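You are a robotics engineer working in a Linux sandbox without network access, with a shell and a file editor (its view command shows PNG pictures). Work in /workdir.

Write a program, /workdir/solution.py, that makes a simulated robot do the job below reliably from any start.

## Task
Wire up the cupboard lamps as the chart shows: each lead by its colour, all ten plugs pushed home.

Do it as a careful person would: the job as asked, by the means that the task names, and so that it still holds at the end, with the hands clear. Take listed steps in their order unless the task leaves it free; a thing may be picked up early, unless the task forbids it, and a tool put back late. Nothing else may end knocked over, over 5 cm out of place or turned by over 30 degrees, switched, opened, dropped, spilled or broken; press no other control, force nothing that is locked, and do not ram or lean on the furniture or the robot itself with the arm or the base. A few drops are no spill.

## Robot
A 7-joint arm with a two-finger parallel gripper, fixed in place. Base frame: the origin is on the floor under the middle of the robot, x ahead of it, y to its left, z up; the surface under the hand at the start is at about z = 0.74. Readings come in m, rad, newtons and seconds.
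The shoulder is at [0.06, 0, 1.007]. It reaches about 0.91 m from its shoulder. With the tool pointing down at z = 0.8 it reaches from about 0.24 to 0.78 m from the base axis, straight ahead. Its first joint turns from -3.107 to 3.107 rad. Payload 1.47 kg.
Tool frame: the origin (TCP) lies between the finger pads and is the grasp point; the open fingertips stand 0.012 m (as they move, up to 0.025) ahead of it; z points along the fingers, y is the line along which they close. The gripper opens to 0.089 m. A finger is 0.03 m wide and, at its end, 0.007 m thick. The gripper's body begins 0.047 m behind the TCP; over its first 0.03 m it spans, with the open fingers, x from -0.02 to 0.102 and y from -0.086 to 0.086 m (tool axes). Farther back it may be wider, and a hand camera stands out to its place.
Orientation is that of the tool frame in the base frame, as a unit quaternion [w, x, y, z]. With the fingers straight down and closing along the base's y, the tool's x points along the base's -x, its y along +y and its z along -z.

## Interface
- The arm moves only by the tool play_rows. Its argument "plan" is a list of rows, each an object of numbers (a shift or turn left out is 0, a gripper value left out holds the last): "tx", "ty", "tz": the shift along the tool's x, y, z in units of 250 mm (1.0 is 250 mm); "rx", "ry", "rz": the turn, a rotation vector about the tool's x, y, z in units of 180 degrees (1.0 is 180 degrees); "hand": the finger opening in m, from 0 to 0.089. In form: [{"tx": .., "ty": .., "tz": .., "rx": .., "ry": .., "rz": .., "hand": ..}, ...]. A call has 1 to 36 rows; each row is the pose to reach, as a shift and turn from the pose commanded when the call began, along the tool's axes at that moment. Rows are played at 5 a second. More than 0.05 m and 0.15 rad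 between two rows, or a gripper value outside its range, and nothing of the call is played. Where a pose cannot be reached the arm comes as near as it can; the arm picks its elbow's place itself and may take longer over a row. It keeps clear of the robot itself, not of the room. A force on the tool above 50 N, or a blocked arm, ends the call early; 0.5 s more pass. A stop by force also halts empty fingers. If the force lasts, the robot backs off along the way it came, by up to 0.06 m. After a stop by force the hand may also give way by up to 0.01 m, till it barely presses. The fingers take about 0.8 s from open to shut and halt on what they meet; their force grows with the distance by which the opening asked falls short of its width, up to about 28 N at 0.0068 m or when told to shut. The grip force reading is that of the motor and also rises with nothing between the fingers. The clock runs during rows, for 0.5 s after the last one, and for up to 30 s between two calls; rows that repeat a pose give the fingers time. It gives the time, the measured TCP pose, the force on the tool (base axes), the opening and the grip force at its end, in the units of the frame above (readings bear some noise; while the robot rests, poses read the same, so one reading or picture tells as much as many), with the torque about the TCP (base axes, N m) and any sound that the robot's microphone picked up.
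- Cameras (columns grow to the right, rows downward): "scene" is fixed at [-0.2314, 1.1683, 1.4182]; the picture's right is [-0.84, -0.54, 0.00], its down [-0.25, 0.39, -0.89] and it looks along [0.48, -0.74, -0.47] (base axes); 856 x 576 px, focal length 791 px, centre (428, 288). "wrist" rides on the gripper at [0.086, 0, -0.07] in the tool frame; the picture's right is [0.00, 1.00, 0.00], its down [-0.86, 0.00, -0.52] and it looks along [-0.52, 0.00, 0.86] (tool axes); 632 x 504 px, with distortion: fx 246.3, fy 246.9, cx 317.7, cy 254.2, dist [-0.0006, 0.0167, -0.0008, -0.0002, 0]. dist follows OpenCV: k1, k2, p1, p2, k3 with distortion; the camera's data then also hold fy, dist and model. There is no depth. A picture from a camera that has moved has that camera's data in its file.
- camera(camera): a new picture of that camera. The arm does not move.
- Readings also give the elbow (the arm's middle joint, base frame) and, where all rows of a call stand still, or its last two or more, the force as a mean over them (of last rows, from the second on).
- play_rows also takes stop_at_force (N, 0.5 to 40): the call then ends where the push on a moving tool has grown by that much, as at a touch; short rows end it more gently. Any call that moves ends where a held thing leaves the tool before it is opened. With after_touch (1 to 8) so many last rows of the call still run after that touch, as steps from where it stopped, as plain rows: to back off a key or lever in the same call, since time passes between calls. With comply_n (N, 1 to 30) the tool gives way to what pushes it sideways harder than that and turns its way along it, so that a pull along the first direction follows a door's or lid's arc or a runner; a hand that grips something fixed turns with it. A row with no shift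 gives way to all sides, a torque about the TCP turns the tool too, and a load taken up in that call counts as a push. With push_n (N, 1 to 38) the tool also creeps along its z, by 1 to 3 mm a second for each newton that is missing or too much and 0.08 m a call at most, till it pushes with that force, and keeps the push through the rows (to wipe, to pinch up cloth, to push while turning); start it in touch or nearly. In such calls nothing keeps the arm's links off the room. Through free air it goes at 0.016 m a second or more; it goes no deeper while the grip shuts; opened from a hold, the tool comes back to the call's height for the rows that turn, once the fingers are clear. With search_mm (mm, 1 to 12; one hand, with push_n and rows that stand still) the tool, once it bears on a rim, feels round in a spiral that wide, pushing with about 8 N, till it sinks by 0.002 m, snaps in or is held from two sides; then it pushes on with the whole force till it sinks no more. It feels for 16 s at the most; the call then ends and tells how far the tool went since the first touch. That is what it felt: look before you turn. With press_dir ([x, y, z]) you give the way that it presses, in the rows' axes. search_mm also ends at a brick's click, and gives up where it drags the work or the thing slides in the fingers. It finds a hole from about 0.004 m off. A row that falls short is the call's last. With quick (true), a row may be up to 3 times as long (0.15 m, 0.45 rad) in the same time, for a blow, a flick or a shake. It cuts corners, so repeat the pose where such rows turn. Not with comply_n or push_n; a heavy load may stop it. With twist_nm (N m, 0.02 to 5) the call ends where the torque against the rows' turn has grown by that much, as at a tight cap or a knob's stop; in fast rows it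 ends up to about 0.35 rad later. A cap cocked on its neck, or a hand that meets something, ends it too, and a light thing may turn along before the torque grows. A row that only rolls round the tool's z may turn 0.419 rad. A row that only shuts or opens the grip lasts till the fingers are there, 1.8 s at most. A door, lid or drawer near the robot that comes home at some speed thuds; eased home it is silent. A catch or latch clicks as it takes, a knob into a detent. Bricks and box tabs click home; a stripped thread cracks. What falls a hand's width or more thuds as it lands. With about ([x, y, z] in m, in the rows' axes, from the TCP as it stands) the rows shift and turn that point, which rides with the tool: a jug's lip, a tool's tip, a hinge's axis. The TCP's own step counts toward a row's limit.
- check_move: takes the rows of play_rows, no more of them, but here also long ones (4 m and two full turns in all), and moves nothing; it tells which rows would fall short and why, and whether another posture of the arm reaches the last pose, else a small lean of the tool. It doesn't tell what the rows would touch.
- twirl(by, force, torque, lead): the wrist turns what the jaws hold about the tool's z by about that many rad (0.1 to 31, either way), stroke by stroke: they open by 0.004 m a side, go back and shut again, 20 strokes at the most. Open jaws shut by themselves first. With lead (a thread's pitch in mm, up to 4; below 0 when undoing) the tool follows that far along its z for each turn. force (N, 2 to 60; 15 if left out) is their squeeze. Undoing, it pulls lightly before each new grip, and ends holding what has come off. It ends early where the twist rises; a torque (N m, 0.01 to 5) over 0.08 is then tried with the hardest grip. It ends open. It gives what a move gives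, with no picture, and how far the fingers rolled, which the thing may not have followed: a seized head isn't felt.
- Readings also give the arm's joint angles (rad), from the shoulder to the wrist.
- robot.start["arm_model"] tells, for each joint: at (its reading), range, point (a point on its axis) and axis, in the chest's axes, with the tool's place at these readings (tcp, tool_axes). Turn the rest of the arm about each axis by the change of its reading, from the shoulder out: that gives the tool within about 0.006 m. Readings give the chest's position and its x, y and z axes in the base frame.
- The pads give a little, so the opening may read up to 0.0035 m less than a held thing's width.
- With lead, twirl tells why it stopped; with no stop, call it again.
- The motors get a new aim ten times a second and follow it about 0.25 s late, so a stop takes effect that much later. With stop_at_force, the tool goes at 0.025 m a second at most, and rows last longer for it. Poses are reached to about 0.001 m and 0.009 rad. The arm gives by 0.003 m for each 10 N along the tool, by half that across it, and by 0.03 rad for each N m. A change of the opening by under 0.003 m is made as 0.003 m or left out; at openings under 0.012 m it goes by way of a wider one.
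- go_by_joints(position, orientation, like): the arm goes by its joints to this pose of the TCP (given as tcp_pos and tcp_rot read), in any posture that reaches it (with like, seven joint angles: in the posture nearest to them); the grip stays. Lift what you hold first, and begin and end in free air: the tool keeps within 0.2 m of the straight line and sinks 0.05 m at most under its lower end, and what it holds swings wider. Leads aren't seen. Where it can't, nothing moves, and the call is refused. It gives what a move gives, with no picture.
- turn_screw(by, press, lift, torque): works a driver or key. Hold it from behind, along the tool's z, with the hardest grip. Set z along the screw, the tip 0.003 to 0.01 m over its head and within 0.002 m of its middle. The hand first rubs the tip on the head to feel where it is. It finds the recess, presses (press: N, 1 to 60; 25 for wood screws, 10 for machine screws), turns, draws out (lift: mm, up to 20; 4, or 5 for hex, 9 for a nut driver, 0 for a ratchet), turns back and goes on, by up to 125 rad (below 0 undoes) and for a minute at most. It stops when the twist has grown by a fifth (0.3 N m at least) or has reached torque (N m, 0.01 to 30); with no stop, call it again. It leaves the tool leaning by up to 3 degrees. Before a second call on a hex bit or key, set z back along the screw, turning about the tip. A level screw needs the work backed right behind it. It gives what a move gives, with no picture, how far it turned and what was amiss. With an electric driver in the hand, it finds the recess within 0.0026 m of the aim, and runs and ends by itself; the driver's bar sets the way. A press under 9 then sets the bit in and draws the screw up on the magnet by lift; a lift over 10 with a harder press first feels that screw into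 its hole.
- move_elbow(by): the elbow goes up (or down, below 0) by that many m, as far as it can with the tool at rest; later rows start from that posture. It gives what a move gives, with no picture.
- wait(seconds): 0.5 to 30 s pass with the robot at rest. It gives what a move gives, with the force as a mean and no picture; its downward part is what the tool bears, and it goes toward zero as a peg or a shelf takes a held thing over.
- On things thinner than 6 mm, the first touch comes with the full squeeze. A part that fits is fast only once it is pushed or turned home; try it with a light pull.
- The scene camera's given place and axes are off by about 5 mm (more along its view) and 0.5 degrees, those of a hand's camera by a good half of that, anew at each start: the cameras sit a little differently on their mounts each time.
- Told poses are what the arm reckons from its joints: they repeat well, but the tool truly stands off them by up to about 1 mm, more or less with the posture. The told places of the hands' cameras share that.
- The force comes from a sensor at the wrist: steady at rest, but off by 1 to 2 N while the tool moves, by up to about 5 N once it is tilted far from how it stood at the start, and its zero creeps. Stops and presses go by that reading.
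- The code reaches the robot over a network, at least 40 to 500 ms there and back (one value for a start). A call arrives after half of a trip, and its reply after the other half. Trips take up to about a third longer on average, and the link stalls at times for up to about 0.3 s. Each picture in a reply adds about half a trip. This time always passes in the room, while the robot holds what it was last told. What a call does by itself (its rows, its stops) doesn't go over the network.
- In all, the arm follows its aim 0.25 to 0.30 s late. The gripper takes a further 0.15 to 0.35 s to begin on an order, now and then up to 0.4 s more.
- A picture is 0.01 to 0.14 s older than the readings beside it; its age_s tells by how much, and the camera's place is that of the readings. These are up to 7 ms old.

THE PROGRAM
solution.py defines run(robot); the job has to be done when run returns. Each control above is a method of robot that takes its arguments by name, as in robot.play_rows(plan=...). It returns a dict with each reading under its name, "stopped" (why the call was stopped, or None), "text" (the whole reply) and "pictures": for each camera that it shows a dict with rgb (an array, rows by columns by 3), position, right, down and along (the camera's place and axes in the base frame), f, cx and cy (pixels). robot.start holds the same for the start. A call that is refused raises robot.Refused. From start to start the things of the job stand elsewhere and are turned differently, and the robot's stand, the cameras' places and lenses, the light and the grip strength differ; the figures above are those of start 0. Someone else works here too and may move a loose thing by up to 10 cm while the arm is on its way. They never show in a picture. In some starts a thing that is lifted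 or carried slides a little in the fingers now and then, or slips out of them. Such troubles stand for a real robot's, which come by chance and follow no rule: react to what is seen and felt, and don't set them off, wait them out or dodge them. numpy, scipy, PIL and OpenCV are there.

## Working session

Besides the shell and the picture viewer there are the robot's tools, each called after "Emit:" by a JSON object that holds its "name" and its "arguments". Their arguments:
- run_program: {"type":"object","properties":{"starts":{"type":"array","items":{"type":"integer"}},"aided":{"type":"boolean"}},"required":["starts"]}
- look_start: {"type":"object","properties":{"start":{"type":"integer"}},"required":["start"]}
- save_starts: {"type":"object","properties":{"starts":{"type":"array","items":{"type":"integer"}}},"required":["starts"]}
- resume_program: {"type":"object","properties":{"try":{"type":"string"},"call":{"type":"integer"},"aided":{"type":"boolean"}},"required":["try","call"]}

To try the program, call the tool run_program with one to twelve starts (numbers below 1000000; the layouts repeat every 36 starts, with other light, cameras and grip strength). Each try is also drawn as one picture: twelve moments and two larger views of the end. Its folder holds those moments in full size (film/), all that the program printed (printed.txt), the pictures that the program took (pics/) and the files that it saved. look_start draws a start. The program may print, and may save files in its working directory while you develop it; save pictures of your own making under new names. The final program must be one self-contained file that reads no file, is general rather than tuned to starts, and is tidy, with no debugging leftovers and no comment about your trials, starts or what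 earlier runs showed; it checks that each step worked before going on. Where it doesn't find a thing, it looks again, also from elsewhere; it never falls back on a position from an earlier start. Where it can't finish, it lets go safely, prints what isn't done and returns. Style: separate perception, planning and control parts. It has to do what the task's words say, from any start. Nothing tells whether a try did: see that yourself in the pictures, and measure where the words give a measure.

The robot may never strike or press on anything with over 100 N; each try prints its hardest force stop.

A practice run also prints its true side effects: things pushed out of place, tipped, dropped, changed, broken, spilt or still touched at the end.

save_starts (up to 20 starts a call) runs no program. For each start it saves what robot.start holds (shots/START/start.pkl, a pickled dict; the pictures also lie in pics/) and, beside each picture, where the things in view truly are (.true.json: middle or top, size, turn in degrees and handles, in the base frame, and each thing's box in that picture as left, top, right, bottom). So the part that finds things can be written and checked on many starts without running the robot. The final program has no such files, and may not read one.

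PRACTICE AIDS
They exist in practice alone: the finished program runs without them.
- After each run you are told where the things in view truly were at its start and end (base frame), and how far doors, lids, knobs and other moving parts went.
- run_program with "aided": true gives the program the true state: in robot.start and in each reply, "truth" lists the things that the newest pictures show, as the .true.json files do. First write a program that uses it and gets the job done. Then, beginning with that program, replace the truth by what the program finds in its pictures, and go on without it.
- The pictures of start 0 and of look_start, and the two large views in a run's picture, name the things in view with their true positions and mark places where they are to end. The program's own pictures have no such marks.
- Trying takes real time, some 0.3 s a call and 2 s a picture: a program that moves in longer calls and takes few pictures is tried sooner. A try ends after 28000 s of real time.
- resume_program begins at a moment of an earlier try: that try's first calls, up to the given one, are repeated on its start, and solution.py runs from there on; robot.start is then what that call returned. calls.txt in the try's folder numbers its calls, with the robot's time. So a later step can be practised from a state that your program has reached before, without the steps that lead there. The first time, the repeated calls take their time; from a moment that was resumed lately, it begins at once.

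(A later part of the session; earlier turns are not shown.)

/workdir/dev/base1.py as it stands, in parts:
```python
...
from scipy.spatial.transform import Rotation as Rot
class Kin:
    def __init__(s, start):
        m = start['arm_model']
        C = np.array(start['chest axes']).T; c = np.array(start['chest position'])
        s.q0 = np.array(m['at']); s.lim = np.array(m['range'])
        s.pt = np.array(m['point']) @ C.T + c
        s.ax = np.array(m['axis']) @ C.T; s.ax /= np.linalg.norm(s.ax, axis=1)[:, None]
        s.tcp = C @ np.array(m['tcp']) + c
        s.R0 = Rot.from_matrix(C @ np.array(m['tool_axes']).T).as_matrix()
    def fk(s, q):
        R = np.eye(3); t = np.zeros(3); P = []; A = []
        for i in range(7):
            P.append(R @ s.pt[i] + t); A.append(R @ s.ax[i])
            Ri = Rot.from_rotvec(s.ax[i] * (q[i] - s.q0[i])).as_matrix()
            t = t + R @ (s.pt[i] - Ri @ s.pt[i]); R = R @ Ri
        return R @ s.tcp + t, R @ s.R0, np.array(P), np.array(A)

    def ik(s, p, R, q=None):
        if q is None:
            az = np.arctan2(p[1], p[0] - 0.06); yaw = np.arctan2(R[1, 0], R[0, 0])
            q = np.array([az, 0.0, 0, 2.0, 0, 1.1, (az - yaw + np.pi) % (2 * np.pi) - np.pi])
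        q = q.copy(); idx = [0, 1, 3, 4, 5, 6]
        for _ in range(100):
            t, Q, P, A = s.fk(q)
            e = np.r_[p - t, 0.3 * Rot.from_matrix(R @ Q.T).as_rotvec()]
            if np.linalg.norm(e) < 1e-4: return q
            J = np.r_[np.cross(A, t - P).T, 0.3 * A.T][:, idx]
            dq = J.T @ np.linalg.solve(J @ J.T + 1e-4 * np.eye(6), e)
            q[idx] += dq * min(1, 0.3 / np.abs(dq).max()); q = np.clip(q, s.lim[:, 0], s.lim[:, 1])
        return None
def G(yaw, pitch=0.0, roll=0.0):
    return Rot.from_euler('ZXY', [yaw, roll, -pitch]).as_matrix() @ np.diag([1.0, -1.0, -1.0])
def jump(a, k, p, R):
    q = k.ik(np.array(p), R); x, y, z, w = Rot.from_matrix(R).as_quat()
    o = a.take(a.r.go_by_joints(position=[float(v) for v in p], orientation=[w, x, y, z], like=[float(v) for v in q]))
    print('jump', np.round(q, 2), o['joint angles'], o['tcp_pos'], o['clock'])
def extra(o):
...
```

```bash
cd /workdir; d=$(ls -d runs/* | tail -1); echo $d; grep -v '^pic' $d/printed.txt | cut -c1-230
```

```text
runs/005_start0
jump [ 0.54 -0.47  0.    2.69 -0.    0.92 -1.25] [0.541, -0.475, -0.003, 2.697, -0.005, 0.92, -1.25] [0.325, 0.1576, 0.8992] 2.2
go [0.3254 0.1576 0.8   ] err [-0.5 -0.3  1.1] [-0.001 -0.002  0.003] F [0.0, 0.3, 0.7] w 0.0261 0.0 clk 4.0 stop None real 1.0 []
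go [0.3254 0.1576 0.75  ] err [ 0.9  0.8 14.8] [-0.001 -0.002  0.003] F [0.0, 0.2, 0.9] w 0.0261 0.0 clk 7.0 stop stopped in row 11: the force on the tool changed by as much as was asked; the commanded pose now lies on the row's l
    ['moment: [-0.02, 0.0, 0.0]', 'joint angles: [0.539, -0.054, -0.003, 2.822, -0.005, 0.372, -1.246]', "stopped in row 11: the force on the tool changed by as much as was asked; the commanded pose now lies on the row's line, as 
go [0.3254 0.1576 0.7678] err [-0.6 -0.1 -0.4] [ 0.002  0.006 -0.007] F [-0.2, 0.0, 0.1] w 0.0261 0.0 clk 8.0 stop None real 0.7 []
go [0.3248 0.1575 0.7674] err [0.  0.1 0. ] [0. 0. 0.] F [-0.2, 0.0, 0.2] w 0.0133 27.5 clk 9.6 stop None real 1.4 []
    ['mean force: [-0.16, -0.01, 0.17]', 'moment: [0.01, -0.02, 0.01]', 'joint angles: [0.543, -0.07, -0.009, 2.827, 0.017, 0.382, -1.278]']
go [0.3254 0.1576 0.82  ] err [0.2 0.  1.4] [ 0.002 -0.004  0.003] F [0.0, 0.1, 0.2] w 0.0128 28.6 clk 11.0 stop None real 1.9 []
    ['moment: [-0.02, -0.01, 0.0]', 'joint angles: [0.536, -0.269, 0.002, 2.796, -0.003, 0.618, -1.248]']
    [([0.325, 0.161, 0.8], 89, -99.0), ([0.356, -0.052, 0.748], 83, -84.0)]
go [0.3799 0.1559 0.8211] err [-0.1 -0.2 -0.6] [ 0.006 -0.002  0.   ] F [-0.1, -0.1, 0.1] w 0.0133 27.7 clk 15.1 stop None real 6.7 []
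    ['moment: [0.02, -0.02, 0.01]', 'joint angles: [0.286, -0.11, 0.168, 2.642, 0.042, 0.609, 0.419]']
go [0.3939 0.1559 0.7974] err [-0.3 -0.2 -0.7] [-0.002  0.004 -0.004] F [0.0, 0.2, 0.1] w 0.0133 28.0 clk 16.5 stop None real 2.1 []
    ['moment: [-0.04, 0.01, 0.01]', 'joint angles: [0.272, -0.002, 0.166, 2.615, -0.007, 0.527, 0.44]']
    [([0.397, 0.155, 0.776], 90, -171.0), ([0.321, -0.001, 0.746], 90, -151.0)]
go [0.3951 0.1559 0.7974] err [ 0.6 -0.1  0.3] [-0.002  0.004  0.006] F [0.2, 0.0, 0.1] w 0.0133 27.8 clk 17.9 stop None real 1.6 []
    ['moment: [-0.01, 0.03, 0.01]', 'joint angles: [0.271, 0.002, 0.164, 2.608, -0.007, 0.532, 0.447]']
go [0.3963 0.1559 0.7974] err [-0.5 -0.2  0.2] [ 0.    -0.008 -0.004] F [0.0, 0.0, 0.2] w 0.0133 28.0 clk 18.9 stop None real 1.3 []
    ['moment: [0.0, 0.01, 0.01]', 'joint angles: [0.269, 0.007, 0.162, 2.597, 0.005, 0.546, 0.424]']
go [0.3975 0.1559 0.7974] err [-0.2  0.2  0.3] [-0.002  0.004 -0.004] F [0.0, 0.0, 0.1] w 0.0133 28.4 clk 19.9 stop None real 1.4 []
    ['moment: [0.0, 0.0, 0.01]', 'joint angles: [0.271, 0.005, 0.164, 2.602, -0.009, 0.532, 0.44]']
go [0.3987 0.1559 0.7974] err [ 0.   0.  -0.9] [ 0.004 -0.002  0.006] F [-0.2, 0.0, 0.1] w 0.0133 28.4 clk 21.0 stop None real 1.1 []
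    ['moment: [0.0, -0.03, 0.0]', 'joint angles: [0.267, 0.012, 0.161, 2.597, 0.005, 0.531, 0.429]']
go [0.3999 0.1559 0.7974] err [ 0.2 -0.4  0.2] [-0.002  0.004 -0.004] F [0.0, 0.2, 0.3] w 0.0133 28.3 clk 22.0 stop None real 1.1 []
    ['moment: [-0.03, 0.0, 0.0]', 'joint angles: [0.269, 0.012, 0.161, 2.594, -0.01, 0.534, 0.436]']
go [0.4011 0.1559 0.7974] err [0.  0.1 0.2] [ 0.    -0.008  0.006] F [0.2, 0.2, 0.1] w 0.0133 27.9 clk 23.0 stop None real 1.4 []
    ['moment: [-0.03, 0.02, 0.01]', 'joint angles: [0.267, 0.021, 0.161, 2.581, 0.002, 0.548, 0.431]']
go [0.4023 0.1559 0.7974] err [-0.2  0.5 -0.3] [-0.004  0.002 -0.002] F [-0.1, -0.5, -0.5] w 0.0133 28.1 clk 24.1 stop None real 1.3 []
    ['moment: [-0.04, 0.04, -0.01]', 'joint angles: [0.269, 0.023, 0.161, 2.585, -0.014, 0.536, 0.438]']
go [0.4035 0.1559 0.7974] err [-0.5 -0.1 -0.4] [ 0.008  0.    -0.004] F [-1.9, 0.5, -2.1] w 0.0133 27.5 clk 25.1 stop None real 1.4 []
    ['moment: [-0.02, 0.07, 0.02]', 'joint angles: [0.265, 0.021, 0.159, 2.587, 0.009, 0.531, 0.414]']
go [0.4047 0.1559 0.7974] err [-0.9  0.5 -0.5] [-0.004  0.     0.002] F [-3.3, 1.5, -1.7] w 0.0128 27.6 clk 26.1 stop None real 1.4 []
    ['moment: [-0.03, 0.1, 0.04]', 'joint angles: [0.267, 0.028, 0.161, 2.576, -0.019, 0.541, 0.445]']
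go [0.4059 0.1559 0.7974] err [-1.2  0.2 -0.4] [-0.002 -0.004 -0.006] F [-5.6, 3.3, -2.6] w 0.0128 27.5 clk 27.2 stop None real 1.3 []
    ['moment: [0.01, 0.13, 0.09]', 'joint angles: [0.265, 0.028, 0.159, 2.574, -0.009, 0.541, 0.426]']
go [0.4071 0.1559 0.7974] err [-1.7 -0.1 -0.1] [ 0.004 -0.008 -0.004] F [-9.1, 3.4, -0.6] w 0.0128 28.0 clk 28.2 stop None real 1.4 []
    ['moment: [-0.01, 0.17, 0.09]', 'joint angles: [0.262, 0.033, 0.159, 2.569, 0.002, 0.548, 0.415]']
go [0.4083 0.1559 0.7974] err [-2.   0.8 -0.4] [-0.004  0.     0.006] F [-12.4, 3.2, 0.6] w 0.0133 27.7 clk 29.3 stop None real 1.3 []
    ['moment: [0.07, 0.21, 0.09]', 'joint angles: [0.265, 0.035, 0.159, 2.569, -0.017, 0.541, 0.443]']
go [0.4095 0.1559 0.7974] err [-2.4  0.2 -0.2] [ 0.004 -0.008 -0.006] F [-16.1, 4.1, 1.7] w 0.0133 27.5 clk 30.4 stop None real 1.3 []
    ['moment: [0.08, 0.31, 0.11]', 'joint angles: [0.26, 0.038, 0.159, 2.564, 0.0, 0.546, 0.412]']
go [0.4107 0.1559 0.7974] err [ 0.3  0.3 -0.5] [0.002 0.002 0.   ] F [-15.5, 4.2, 0.1] w 0.0133 27.9 clk 31.4 stop None real 1.5 []
    ['moment: [0.05, 0.33, 0.1]', 'joint angles: [0.26, 0.045, 0.157, 2.557, -0.012, 0.538, 0.428]', 'heard: snap']
go [0.4119 0.1559 0.7974] err [ 0.   0.2 -0.5] [0.002 0.    0.   ] F [-15.5, 4.7, -1.3] w 0.0133 27.5 clk 32.4 stop None real 1.3 []
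    ['moment: [0.08, 0.33, 0.11]', 'joint angles: [0.26, 0.047, 0.155, 2.553, -0.012, 0.539, 0.426]']
go [0.4131 0.1559 0.7974] err [-1.2  0.3 -0.5] [-0.006  0.004 -0.002] F [-16.8, 5.1, -0.8] w 0.0133 28.0 clk 33.5 stop None real 1.4 []
    ['moment: [0.11, 0.29, 0.04]', 'joint angles: [0.262, 0.049, 0.157, 2.553, -0.026, 0.541, 0.44]']
go [0.4143 0.1559 0.7974] err [-2.3  0.2 -0.3] [ 0.    -0.008  0.002] F [-21.9, 6.2, -0.1] w 0.0133 27.6 clk 34.5 stop None real 1.3 []
    ['moment: [0.05, 0.23, 0.12]', 'joint angles: [0.258, 0.052, 0.157, 2.545, -0.009, 0.552, 0.422]']
go [0.4155 0.1559 0.7974] err [-3.4  0.3 -0.3] [-0.004 -0.008 -0.004] F [-28.9, 6.4, 3.3] w 0.0128 28.3 clk 35.6 stop None real 1.1 []
    ['moment: [0.05, 0.33, -0.02]', 'joint angles: [0.258, 0.054, 0.157, 2.541, -0.014, 0.557, 0.424]']
    [([0.416, 0.156, 0.776], 89, -171.0), ([0.321, 0.0, 0.746], 90, -151.0)]
go [0.4121 0.1562 0.7971] err [0.1 0.  0.1] [ 0.    -0.002  0.002] F [-0.1, 0.4, 0.0] w 0.0241 0.1 clk 38.2 stop None real 2.1 []
    ['mean force: [-0.51, 0.4, -0.05]', 'moment: [-0.08, -0.02, 0.01]', 'joint angles: [0.26, 0.052, 0.155, 2.543, -0.014, 0.557, 0.426]']
go [0.4122 0.1562 0.8572] err [13.2 -3.3  4.8] [0.002 0.034 0.016] F [-0.1, 0.5, 0.3] w 0.0241 0.1 clk 39.3 stop None real 0.6 []
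    ['moment: [-0.08, -0.02, 0.0]', 'joint angles: [0.253, -0.099, 0.148, 2.485, 0.005, 0.731, 0.412]']
    [([0.416, 0.156, 0.776], 89, -172.0), ([0.321, 0.0, 0.746], 90, -151.0)]
```

```bash
cd /workdir; grep 'stopped in row' runs/005_start0/printed.txt | cut -c1-700; python3 -c "
import pickle, cv2, numpy as np
L=pickle.load(open('runs/005_start0/log.pkl','rb'))
W=[l['pictures']['wrist']['rgb'][:,:,::-1] for l in L if 'wrist' in l['pictures']]
print(len(W))
ims=[W[i] for i in (0,2,3,5,6,7)]
cv2.imwrite('v/a.png',np.vstack([np.hstack(ims[:3]),np.hstack(ims[3:])]))
"
```

```text
go [0.3254 0.1576 0.75  ] err [ 0.9  0.8 14.8] [-0.001 -0.002  0.003] F [0.0, 0.2, 0.9] w 0.0261 0.0 clk 7.0 stop stopped in row 11: the force on the tool changed by as much as was asked; the commanded pose now lies on the row's line, as far along as the tool got real 1.6 []
    ['moment: [-0.02, 0.0, 0.0]', 'joint angles: [0.539, -0.054, -0.003, 2.822, -0.005, 0.372, -1.246]', "stopped in row 11: the force on the tool changed by as much as was asked; the commanded pose now lies on the row's line, as far along as the tool got"]
8
```

View /workdir/v/a.png

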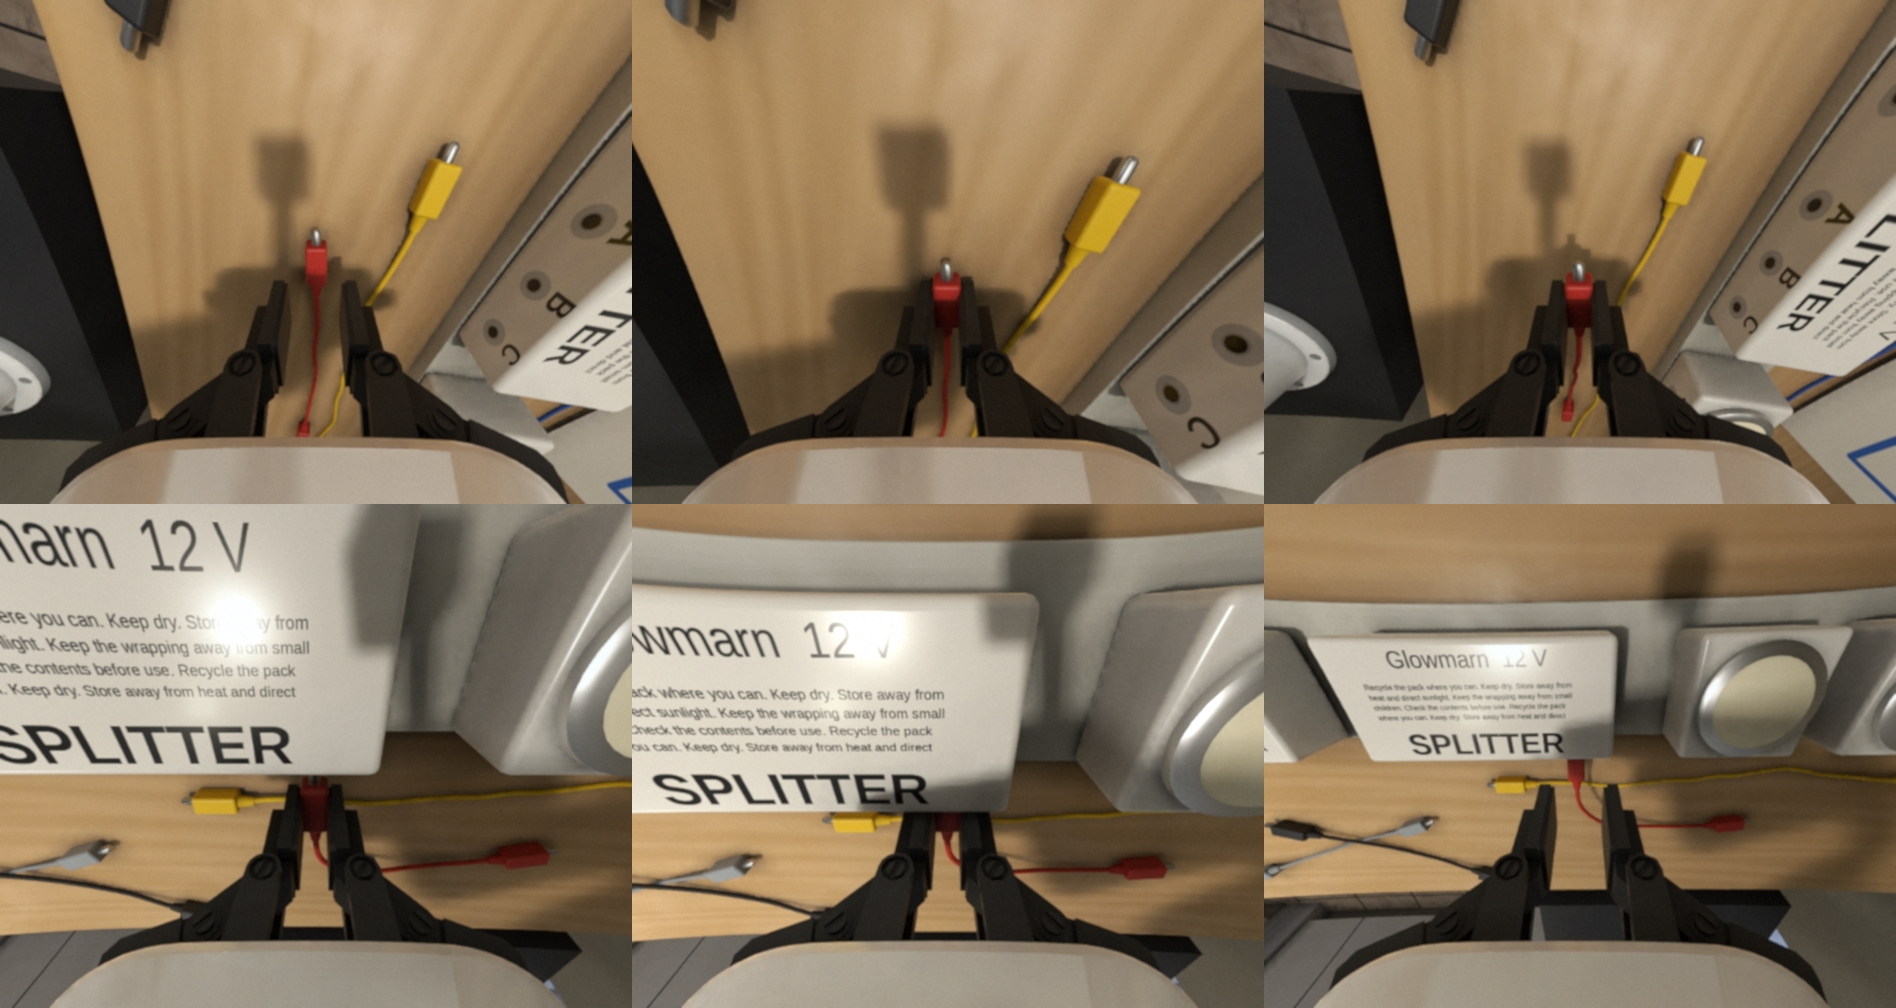

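```bash
cd /workdir; cat > dev/base2.py <<'EOF'
import time, pickle
import numpy as np
from scipy.spatial.transform import Rotation as Rot
def quat_R(q):
    return Rot.from_quat([q[1], q[2], q[3], q[0]]).as_matrix()
class Arm:
    def __init__(s, robot):
        s.r = robot; s.take(robot.start); s.log = []; s.cp, s.cR = s.p, s.R
    def take(s, o):
        s.o = o; s.p = np.array(o['tcp_pos']); s.R = quat_R(o['tcp_rot']); return o
    def rows(s, p, R, step=0.04, astep=0.12, hand=None):
        d = s.cR.T @ (np.array(p) - s.cp); rv = Rot.from_matrix(s.cR.T @ R).as_rotvec()
        n = int(max(1, np.ceil(np.linalg.norm(d) / step), np.ceil(np.linalg.norm(rv) / astep)))
        out = []
        for i in range(1, n + 1):
            a = d * i / n / 0.25; b = rv * i / n / np.pi
            r = dict(tx=a[0], ty=a[1], tz=a[2], rx=b[0], ry=b[1], rz=b[2])
            if hand is not None: r['hand'] = hand
            out.append({k: float(v) for k, v in r.items()})
        return out
    def go(s, p, R, step=0.04, astep=0.12, hand=None, hold=0, quiet=False, **kw):
        rows = s.rows(p, R, step, astep, hand)
        rows += [rows[-1]] * hold
        t = time.time()
        o = s.take(s.r.play_rows(plan=rows, **kw))
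        s.cp, s.cR = np.array(p, float), R
        if o['stopped'] or 'out of reach' in o['text'] or 'push_n' in kw or 'comply_n' in kw: s.cp, s.cR = s.p, s.R
        if not quiet: print('go', np.round(p, 4), 'err', np.round((s.p - p) * 1000, 1), np.round(Rot.from_matrix(R.T @ s.R).as_rotvec(), 3), 'F', o['ft_force'], 'w', o['width'], 'clk', o['clock'], 'real %.1f' % (time.time() - t),
            [l for l in o['text'].split('\n') if not l.startswith(('clock','tcp_','chest','elbow','joints allow','width','finger_f','ft_f','moment','joint ang'))])
        return o
    def pic(s, cam='wrist'):
        o = s.r.camera(camera=cam); o['state']=s.o
        s.log.append({k: v for k, v in o.items()})
        return o
    def save(s):
        pickle.dump(s.log, open('log.pkl', 'wb'))
EOF
python3 - <<'EOF'
k=open('dev/base1.py').read()
k=k[k.index('class Kin'):].replace("    print('jump'","    a.cp, a.cR = np.array(p, float), R\n    print('jump'")
open('dev/base2.py','a').write(k)
EOF
cat dev/base2.py > solution.py; cat >> solution.py <<'EOF'
def run(robot):
    a = Arm(robot); k = Kin(robot.start)
    ys = [0.45, 0.17, -0.10]
    jump(a, k, [0.42, ys[0], 1.05], G(0.0, 0.25))
    for y in ys:
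        a.go([0.42, y, 1.05], G(0, 0.25), hold=2); a.pic()
    a.pic('scene')
    for y in ys[::-1]:
        a.go([0.40, y, 0.90], G(0, 0.1), hold=2); a.pic()
    a.save()
EOF
```

```text
(no output)
```

Emit:
{"name": "run_program", "arguments": {"starts": [0,1,5,11,21,27], "aided": true}}

```text
start 0: the program ran to its end; ended at 19 s after 14 calls; force stops 0; side effects: none; picture: runs/006_start0/film.png
truly, at the start (base frame, m): black lead middle [0.28, 0.359, 0.745]; black plug middle [0.32, 0.453, 0.747], turned -113.0 degrees; black plug middle [0.24, 0.266, 0.746], turned 156.0 degrees; grey lead middle [0.288, 0.427, 0.743]; grey plug middle [0.254, 0.523, 0.746], turned -63.0 degrees; grey plug middle [0.321, 0.33, 0.746], turned 133.0 degrees; red lead middle [0.345, 0.051, 0.743]; red plug middle [0.325, 0.161, 0.746], turned -99.0 degrees; red plug middle [0.357, -0.06, 0.746], turned -80.0 degrees; yellow lead middle [0.376, 0.033, 0.743]; yellow plug middle [0.374, 0.219, 0.746], turned -171.0 degrees; yellow plug middle [0.375, -0.154, 0.746], turned -131.0 degrees; blue lead middle [0.622, 0.186, 0.742]; blue plug middle [0.677, 0.452, 0.746], turned -180.0 degrees; blue plug middle [0.567, -0.08, 0.746], turned -153.0 degrees; wiring chart middle [0.735, 0.169, 0.873], turned -100.0 degrees
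truly, at the end (base frame, m): black lead middle [0.28, 0.359, 0.745]; black plug middle [0.32, 0.453, 0.747], turned -113.0 degrees; black plug middle [0.24, 0.266, 0.746], turned 156.0 degrees; grey lead middle [0.288, 0.427, 0.743]; grey plug middle [0.254, 0.523, 0.746], turned -63.0 degrees; grey plug middle [0.321, 0.33, 0.746], turned 133.0 degrees; red lead middle [0.345, 0.051, 0.743]; red plug middle [0.325, 0.161, 0.746], turned -99.0 degrees; red plug middle [0.357, -0.06, 0.746], turned -80.0 degrees; yellow lead middle [0.376, 0.033, 0.743]; yellow plug middle [0.374, 0.219, 0.746], turned -171.0 degrees; yellow plug middle [0.375, -0.154, 0.746], turned -131.0 degrees; blue lead middle [0.622, 0.186, 0.742]; blue plug middle [0.677, 0.452, 0.746], turned -180.0 degrees; blue plug middle [0.567, -0.08, 0.746], turned -153.0 degrees; wiring chart middle [0.735, 0.169, 0.873], turned -100.0 degrees
jump [ 0.97  0.22  0.    1.59 -0.22  1.21  1.04] [0.949, 0.215, 0.028, 1.585, -0.225, 1.21, 1.042] [0.4196, 0.4499, 1.0503] 4.7
go [0.42 0.45 1.05] err [-0.1 -0.2  0.1] [ 0.    -0.001  0.   ] F [-0.1, -0.1, 0.1] w 0.0887 clk 6.0 real 0.7 ['mean force: [-0.06, -0.08, 0.02]']
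go [0.42 0.17 1.05] err [-0.5  0.2  0.3] [ 0.    -0.001  0.   ] F [-0.1, 0.2, 0.5] w 0.0887 clk 8.5 real 1.6 ['mean force: [-0.16, -0.32, 0.25]']
go [ 0.42 -0.1   1.05] err [ 0.  -0.4  0.3] [ 0.    -0.001  0.   ] F [0.0, 0.1, 0.3] w 0.0887 clk 11.2 real 1.7 ['mean force: [-0.03, -0.41, 0.08]']
go [ 0.4 -0.1  0.9] err [-0.6 -0.1  0.2] [0.004 0.    0.002] F [0.1, 0.1, 0.3] w 0.0887 clk 13.4 real 1.2 ['mean force: [0.28, 0.14, -0.21]']
go [0.4  0.17 0.9 ] err [-0.1  0.   0.3] [0.004 0.002 0.002] F [0.1, -0.1, 0.2] w 0.0887 clk 16.1 real 1.5 ['mean force: [0.0, 0.39, 0.23]']
go [0.4  0.45 0.9 ] err [-0.7  0.3 -0.4] [0.004 0.002 0.002] F [0.0, -0.2, 0.0] w 0.0887 clk 19.0 real 1.5 ['mean force: [0.06, 0.33, 0.12]']

start 1: the program ran to its end; ended at 22 s after 14 calls; force stops 0; side effects: none; picture: runs/006_start1/film.png
truly, at the start (base frame, m): black lead middle [0.424, 0.553, 0.745]; black plug middle [0.399, 0.651, 0.746], turned -84.0 degrees; black plug middle [0.469, 0.462, 0.747], turned -58.0 degrees; grey lead middle [0.438, 0.543, 0.743]; grey plug middle [0.487, 0.632, 0.746], turned -91.0 degrees; grey plug middle [0.395, 0.451, 0.746], turned -90.0 degrees; red lead middle [0.472, 0.204, 0.743]; red plug middle [0.453, 0.314, 0.746], turned 94.0 degrees; red plug middle [0.492, 0.094, 0.746], turned 99.0 degrees; yellow lead middle [0.478, 0.028, 0.744]; yellow plug middle [0.498, 0.212, 0.747], turned -101.0 degrees; yellow plug middle [0.475, -0.159, 0.746], turned -80.0 degrees; blue lead middle [0.702, 0.264, 0.742]; blue plug middle [0.681, 0.535, 0.746], turned -163.0 degrees; blue plug middle [0.723, -0.007, 0.746], turned -137.0 degrees
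truly, at the end (base frame, m): black lead middle [0.424, 0.553, 0.745]; black plug middle [0.399, 0.651, 0.746], turned -84.0 degrees; black plug middle [0.469, 0.462, 0.747], turned -58.0 degrees; grey lead middle [0.438, 0.543, 0.743]; grey plug middle [0.487, 0.632, 0.746], turned -91.0 degrees; grey plug middle [0.395, 0.451, 0.746], turned -90.0 degrees; red lead middle [0.472, 0.204, 0.743]; red plug middle [0.453, 0.314, 0.746], turned 94.0 degrees; red plug middle [0.492, 0.094, 0.746], turned 99.0 degrees; yellow lead middle [0.478, 0.028, 0.744]; yellow plug middle [0.498, 0.212, 0.747], turned -101.0 degrees; yellow plug middle [0.475, -0.159, 0.746], turned -80.0 degrees; blue lead middle [0.702, 0.264, 0.742]
jump [ 0.97  0.21  0.    1.59 -0.22  1.21  1.04] [0.942, 0.216, 0.038, 1.583, -0.234, 1.211, 1.047] [0.4199, 0.4501, 1.0504] 4.3
go [0.42 0.45 1.05] err [-0.1  0.1  0.4] [-0.004  0.003 -0.   ] F [0.6, 0.2, 0.4] w 0.0887 clk 5.7 real 0.8 ['mean force: [0.55, 0.3, 0.31]']
go [0.42 0.17 1.05] err [-0.5  0.1 -0.5] [-0.002  0.003 -0.   ] F [0.9, 0.4, 0.4] w 0.0887 clk 8.8 real 1.7 ['mean force: [0.43, -0.09, 0.43]']
go [ 0.42 -0.1   1.05] err [-0.3 -0.3 -0.3] [-0.002  0.003 -0.   ] F [0.2, 0.4, 0.6] w 0.0887 clk 11.9 real 1.7 ['mean force: [0.52, -0.28, 0.44]']
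go [ 0.4 -0.1  0.9] err [-0.1  0.3 -0.3] [ 0.    -0.002 -0.002] F [0.2, 0.2, 0.2] w 0.0887 clk 14.9 real 1.3 ['mean force: [0.39, 0.21, 0.03]']
go [0.4  0.17 0.9 ] err [-0.4  0.1 -0.2] [ 0.    -0.002 -0.002] F [0.1, 0.3, 0.0] w 0.0887 clk 18.0 real 1.8 ['mean force: [0.28, 0.58, 0.26]']
go [0.4  0.45 0.9 ] err [-0.3  0.3 -0.1] [-0.002 -0.002 -0.002] F [0.0, 0.0, 0.1] w 0.0887 clk 21.3 real 1.8 ['mean force: [0.1, 0.43, 0.36]']

start 5: the program ran to its end; ended at 17 s after 14 calls; force stops 0; side effects: none; picture: runs/006_start5/film.png
truly, at the start (base frame, m): black lead middle [0.579, 0.491, 0.743]; black plug middle [0.57, 0.593, 0.746], turned -84.0 degrees; black plug middle [0.588, 0.39, 0.746], turned -84.0 degrees; grey lead middle [0.475, 0.368, 0.743]; grey plug middle [0.507, 0.464, 0.746], turned -109.0 degrees; grey plug middle [0.442, 0.271, 0.746], turned -111.0 degrees; red lead middle [0.53, 0.153, 0.743]; red plug middle [0.528, 0.265, 0.746], turned -95.0 degrees; red plug middle [0.531, 0.041, 0.746], turned -90.0 degrees; yellow lead middle [0.505, 0.156, 0.743]; yellow plug middle [0.505, 0.343, 0.746], turned -174.0 degrees; yellow plug middle [0.506, -0.031, 0.746], turned -160.0 degrees; blue lead middle [0.795, 0.208, 0.743]; blue plug middle [0.757, 0.477, 0.746], turned -119.0 degrees; blue plug middle [0.836, -0.058, 0.746], turned -67.0 degrees
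truly, at the end (base frame, m): black lead middle [0.579, 0.491, 0.743]; black plug middle [0.57, 0.593, 0.746], turned -84.0 degrees; black plug middle [0.588, 0.39, 0.746], turned -84.0 degrees; grey lead middle [0.475, 0.368, 0.743]; grey plug middle [0.507, 0.464, 0.746], turned -109.0 degrees; grey plug middle [0.442, 0.271, 0.746], turned -111.0 degrees; red lead middle [0.53, 0.153, 0.743]; red plug middle [0.528, 0.265, 0.746], turned -95.0 degrees; red plug middle [0.531, 0.041, 0.746], turned -90.0 degrees; yellow lead middle [0.505, 0.156, 0.743]; yellow plug middle [0.505, 0.343, 0.746], turned -174.0 degrees; yellow plug middle [0.506, -0.031, 0.746], turned -160.0 degrees; blue lead middle [0.795, 0.208, 0.743]; blue plug middle [0.757, 0.477, 0.746], turned -119.0 degrees; blue plug middle [0.836, -0.058, 0.746], turned -67.0 degrees
jump [ 0.97  0.21  0.    1.59 -0.22  1.21  1.04] [0.942, 0.215, 0.033, 1.587, -0.227, 1.206, 1.04] [0.4202, 0.4501, 1.0497] 2.8
go [0.42 0.45 1.05] err [0.  0.3 0. ] [ 0.004 -0.001  0.   ] F [0.2, 0.0, 0.2] w 0.0889 clk 4.0 real 0.8 ['mean force: [0.16, -0.02, 0.2]']
go [0.42 0.17 1.05] err [ 0.1 -0.2 -0.5] [0.002 0.001 0.   ] F [0.0, 0.0, 0.1] w 0.0889 clk 6.7 real 1.7 ['mean force: [-0.02, -0.53, 0.09]']
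go [ 0.42 -0.1   1.05] err [-0.1 -0.5 -0.4] [0.004 0.001 0.   ] F [0.2, 0.0, 0.2] w 0.0889 clk 9.2 real 1.5 ['mean force: [0.38, -0.48, 0.19]']
go [ 0.4 -0.1  0.9] err [-0.5 -0.5  0. ] [ 0.     0.002 -0.004] F [0.1, 0.0, 0.1] w 0.0889 clk 11.4 real 1.2 ['mean force: [0.38, -0.03, -0.42]']
go [0.4  0.17 0.9 ] err [ 0.2 -0.1 -0.3] [ 0.     0.002 -0.004] F [0.1, -0.1, 0.2] w 0.0889 clk 14.0 real 1.5 ['mean force: [0.23, 0.59, 0.18]']
go [0.4  0.45 0.9 ] err [0.  0.2 0. ] [ 0.     0.002 -0.004] F [0.1, -0.1, 0.1] w 0.0889 clk 16.8 real 1.8 ['mean force: [0.17, 0.29, 0.19]']

start 11: the program ran to its end; ended at 19 s after 14 calls; force stops 0; side effects: none; picture: runs/006_start11/film.png
truly, at the start (base frame, m): black lead middle [0.454, 0.521, 0.745]; black plug middle [0.404, 0.61, 0.746], turned -53.0 degrees; black plug middle [0.504, 0.432, 0.746], turned -67.0 degrees; grey lead middle [0.457, 0.537, 0.743]; grey plug middle [0.483, 0.635, 0.746], turned -101.0 degrees; grey plug middle [0.427, 0.44, 0.746], turned -102.0 degrees; red lead middle [0.459, 0.103, 0.745]; red plug middle [0.519, 0.197, 0.746], turned -127.0 degrees; red plug middle [0.406, 0.005, 0.746], turned -107.0 degrees; yellow lead middle [0.473, 0.115, 0.743]; yellow plug middle [0.449, 0.298, 0.746], turned -97.0 degrees; yellow plug middle [0.496, -0.068, 0.746], turned -103.0 degrees; blue lead middle [0.744, 0.155, 0.742]; blue plug middle [0.756, 0.426, 0.746], turned -170.0 degrees
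truly, at the end (base frame, m): black lead middle [0.454, 0.521, 0.745]; black plug middle [0.404, 0.61, 0.746], turned -53.0 degrees; black plug middle [0.504, 0.432, 0.746], turned -67.0 degrees; grey lead middle [0.457, 0.537, 0.743]; grey plug middle [0.483, 0.635, 0.746], turned -101.0 degrees; grey plug middle [0.427, 0.44, 0.746], turned -102.0 degrees; red lead middle [0.459, 0.103, 0.745]; red plug middle [0.519, 0.197, 0.746], turned -127.0 degrees; red plug middle [0.406, 0.005, 0.746], turned -107.0 degrees; yellow lead middle [0.473, 0.115, 0.743]; yellow plug middle [0.449, 0.298, 0.746], turned -97.0 degrees; yellow plug middle [0.496, -0.068, 0.746], turned -103.0 degrees; blue plug middle [0.756, 0.426, 0.746], turned -170.0 degrees
jump [ 0.97  0.21  0.    1.59 -0.22  1.21  1.04] [1.005, 0.22, -0.037, 1.58, -0.213, 1.213, 1.033] [0.4204, 0.4498, 1.0499] 4.1
go [0.42 0.45 1.05] err [ 0.1 -0.3  0. ] [-0.004 -0.001 -0.002] F [0.0, 0.5, 0.2] w 0.0887 clk 5.4 real 0.9 ['mean force: [0.15, 0.51, 0.05]']
go [0.42 0.17 1.05] err [-0.5  0.  -0.4] [0.    0.001 0.   ] F [0.5, 0.7, 0.3] w 0.0887 clk 8.0 real 1.5 ['mean force: [0.17, -0.16, 0.03]']
go [ 0.42 -0.1   1.05] err [-0.2 -0.2  0.2] [-0.002  0.003 -0.   ] F [0.3, 0.2, 0.0] w 0.0887 clk 10.6 real 1.6 ['mean force: [0.6, -0.14, -0.16]']
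go [ 0.4 -0.1  0.9] err [-0.4  0.   0.3] [ 0.002 -0.002  0.002] F [0.0, 0.5, -0.1] w 0.0887 clk 12.8 real 1.3 ['mean force: [0.32, 0.2, -0.52]']
go [0.4  0.17 0.9 ] err [0.1 0.2 0.1] [ 0.002 -0.002  0.002] F [0.2, 0.0, 0.1] w 0.0887 clk 15.4 real 1.5 ['mean force: [0.21, 0.57, -0.18]']
go [0.4  0.45 0.9 ] err [ 0.   0.2 -0.3] [ 0.002 -0.002  0.002] F [0.2, 0.0, -0.1] w 0.0887 clk 18.3 real 1.5 ['mean force: [0.32, 0.16, -0.09]']

start 21: the program ran to its end; ended at 19 s after 14 calls; force stops 0; side effects: none; picture: runs/006_start21/film.png
truly, at the start (base frame, m): black lead middle [0.438, 0.47, 0.743]; black plug middle [0.442, 0.572, 0.746], turned -91.0 degrees; black plug middle [0.433, 0.369, 0.746], turned -91.0 degrees; grey lead middle [0.5, 0.514, 0.743]; grey plug middle [0.494, 0.615, 0.746], turned -87.0 degrees; grey plug middle [0.505, 0.412, 0.746], turned -90.0 degrees; red lead middle [0.384, 0.143, 0.743]; red plug middle [0.345, 0.248, 0.746], turned 166.0 degrees; red plug middle [0.415, 0.036, 0.746], turned 89.0 degrees; yellow lead middle [0.426, -0.02, 0.743]; yellow plug middle [0.483, 0.158, 0.746], turned 148.0 degrees; yellow plug middle [0.365, -0.197, 0.746], turned 156.0 degrees; blue lead middle [0.692, 0.244, 0.742]; blue plug middle [0.701, 0.516, 0.746], turned -170.0 degrees; blue plug middle [0.682, -0.027, 0.746], turned -143.0 degrees; wiring chart middle [0.828, 0.078, 0.873], turned -85.0 degrees
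truly, at the end (base frame, m): black lead middle [0.438, 0.47, 0.743]; black plug middle [0.442, 0.572, 0.746], turned -91.0 degrees; black plug middle [0.433, 0.369, 0.746], turned -91.0 degrees; grey lead middle [0.5, 0.514, 0.743]; grey plug middle [0.494, 0.615, 0.746], turned -87.0 degrees; grey plug middle [0.505, 0.412, 0.746], turned -90.0 degrees; red lead middle [0.384, 0.143, 0.743]; red plug middle [0.345, 0.248, 0.746], turned 166.0 degrees; red plug middle [0.415, 0.036, 0.746], turned 89.0 degrees; yellow lead middle [0.426, -0.02, 0.743]; yellow plug middle [0.483, 0.158, 0.746], turned 148.0 degrees; yellow plug middle [0.365, -0.197, 0.746], turned 156.0 degrees; blue lead middle [0.692, 0.244, 0.742]; blue plug middle [0.701, 0.516, 0.746], turned -170.0 degrees
jump [ 0.97  0.22  0.    1.58 -0.22  1.21  1.04] [0.972, 0.215, 0.002, 1.588, -0.22, 1.204, 1.042] [0.4193, 0.4503, 1.0496] 4.7
go [0.42 0.45 1.05] err [-0.6  0.1 -0.1] [ 0.002 -0.001  0.002] F [0.7, -0.2, 0.2] w 0.0888 clk 6.0 real 0.8 ['mean force: [0.69, -0.29, 0.22]']
go [0.42 0.17 1.05] err [-0.3 -0.5 -0.2] [ 0.004 -0.001  0.002] F [0.5, -0.1, 0.2] w 0.0888 clk 8.5 real 1.5 ['mean force: [0.5, -0.63, 0.18]']
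go [ 0.42 -0.1   1.05] err [ 0.2 -0.5  0.2] [ 0.004 -0.001  0.002] F [0.6, -0.1, 0.2] w 0.0888 clk 11.1 real 1.5 ['mean force: [0.73, -0.64, 0.11]']
go [ 0.4 -0.1  0.9] err [ 0.   0.1 -0.2] [-0.002  0.002 -0.   ] F [0.4, 0.0, 0.1] w 0.0888 clk 13.2 real 1.2 ['mean force: [0.64, 0.09, -0.2]']
go [0.4  0.17 0.9 ] err [-0.3  0.5  0.2] [-0.002  0.002 -0.   ] F [0.5, -0.1, 0.0] w 0.0888 clk 15.7 real 1.7 ['mean force: [0.51, 0.32, 0.02]']
go [0.4  0.45 0.9 ] err [-0.1 -0.1 -0.3] [-0.002  0.002  0.002] F [0.4, -0.1, -0.1] w 0.0888 clk 18.5 real 1.7 ['mean force: [0.57, 0.29, -0.03]']

start 27: the program ran to its end; ended at 21 s after 14 calls; force stops 0; side effects: none; picture: runs/006_start27/film.png
truly, at the start (base frame, m): black lead middle [0.339, 0.51, 0.743]; black plug middle [0.384, 0.601, 0.746], turned -119.0 degrees; black plug middle [0.293, 0.419, 0.746], turned -118.0 degrees; grey lead middle [0.407, 0.578, 0.743]; grey plug middle [0.382, 0.676, 0.746], turned 55.0 degrees; grey plug middle [0.429, 0.478, 0.746], turned 50.0 degrees; red lead middle [0.447, 0.242, 0.743]; red plug middle [0.441, 0.353, 0.746], turned -92.0 degrees; red plug middle [0.454, 0.13, 0.746], turned -88.0 degrees; yellow lead middle [0.439, 0.037, 0.743]; yellow plug middle [0.432, 0.224, 0.746], turned -180.0 degrees; yellow plug middle [0.445, -0.149, 0.746], turned -166.0 degrees; blue lead middle [0.639, 0.334, 0.742]; blue plug middle [0.658, 0.605, 0.746], turned -172.0 degrees; blue plug middle [0.62, 0.063, 0.746], turned -146.0 degrees; wiring chart middle [0.775, 0.328, 0.873], turned -91.0 degrees
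truly, at the end (base frame, m): black lead middle [0.339, 0.51, 0.743]; black plug middle [0.384, 0.601, 0.746], turned -119.0 degrees; black plug middle [0.293, 0.419, 0.746], turned -118.0 degrees; grey lead middle [0.407, 0.578, 0.743]; grey plug middle [0.382, 0.676, 0.746], turned 55.0 degrees; grey plug middle [0.429, 0.478, 0.746], turned 50.0 degrees; red lead middle [0.447, 0.242, 0.743]; red plug middle [0.441, 0.353, 0.746], turned -92.0 degrees; red plug middle [0.454, 0.13, 0.746], turned -88.0 degrees; yellow lead middle [0.439, 0.037, 0.743]; yellow plug middle [0.432, 0.224, 0.746], turned -180.0 degrees; yellow plug middle [0.445, -0.149, 0.746], turned -166.0 degrees; blue lead middle [0.639, 0.334, 0.742]; blue plug middle [0.658, 0.605, 0.746], turned -172.0 degrees; wiring chart middle [0.775, 0.328, 0.873], turned -91.0 degrees
jump [ 0.97  0.21  0.    1.59 -0.22  1.21  1.04] [0.965, 0.22, 0.009, 1.578, -0.223, 1.215, 1.042] [0.4204, 0.4503, 1.05] 4.9
go [0.42 0.45 1.05] err [0.3 0.  0.1] [-0.006  0.001 -0.001] F [0.0, 0.1, -0.3] w 0.0888 clk 6.2 real 0.9 ['mean force: [-0.05, 0.03, -0.32]']
go [0.42 0.17 1.05] err [ 0.  -0.2 -0.1] [-0.002  0.001  0.002] F [0.2, 0.2, -0.3] w 0.0888 clk 9.1 real 1.6 ['mean force: [0.1, -0.54, -0.42]']
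go [ 0.42 -0.1   1.05] err [-0.1 -0.5 -0.2] [-0.002  0.001 -0.   ] F [0.1, 0.0, -0.4] w 0.0888 clk 12.0 real 1.6 ['mean force: [0.0, -0.32, -0.43]']
go [ 0.4 -0.1  0.9] err [-0.7 -0.1  0.1] [0.    0.002 0.   ] F [-0.1, -0.2, -0.1] w 0.0888 clk 14.7 real 1.3 ['mean force: [0.43, -0.06, -0.58]']
go [0.4  0.17 0.9 ] err [ 0.   0.5 -0.3] [0.    0.002 0.   ] F [-0.1, -0.1, -0.2] w 0.0888 clk 17.6 real 1.8 ['mean force: [0.07, 0.42, -0.18]']
go [0.4  0.45 0.9 ] err [-0.4  0.1  0.1] [0.    0.002 0.   ] F [-0.1, -0.2, -0.1] w 0.0888 clk 20.6 real 1.8 ['mean force: [-0.01, 0.37, 0.06]']
```

```bash
cd /workdir; ls -ld --time-style=full-iso runs/*
```

```text
drwxr-xr-x 4 agent agent 4096 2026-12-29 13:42:36.551022145 +0000 runs/003_start0
drwxr-xr-x 4 agent agent 4096 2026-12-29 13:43:40.479024841 +0000 runs/004_start0
drwxr-xr-x 4 agent agent 4096 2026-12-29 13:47:52.131035456 +0000 runs/005_start0
drwxr-xr-x 4 agent agent 4096 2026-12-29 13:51:05.671043619 +0000 runs/006_start0
drwxr-xr-x 4 agent agent 4096 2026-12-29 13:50:55.547043192 +0000 runs/006_start1
drwxr-xr-x 4 agent agent 4096 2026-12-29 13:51:04.547043571 +0000 runs/006_start11
drwxr-xr-x 4 agent agent 4096 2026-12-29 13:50:55.371043184 +0000 runs/006_start21
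drwxr-xr-x 4 agent agent 4096 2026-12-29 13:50:55.955043209 +0000 runs/006_start27
drwxr-xr-x 4 agent agent 4096 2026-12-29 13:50:54.231043136 +0000 runs/006_start5
```

```bash
cd /workdir; python3 -c "
import pickle, cv2, numpy as np
rows=[]
for s in (5,11,27):
    L=pickle.load(open(f'runs/006_start{s}/log.pkl','rb'))
    W=[l['pictures']['wrist']['rgb'][:,:,::-1] for l in L if 'wrist' in l['pictures']]
    rows.append(np.hstack([W[0],W[1],W[5]]))
cv2.imwrite('v/a.png',np.vstack(rows))
"
```

```text
(no output)
```

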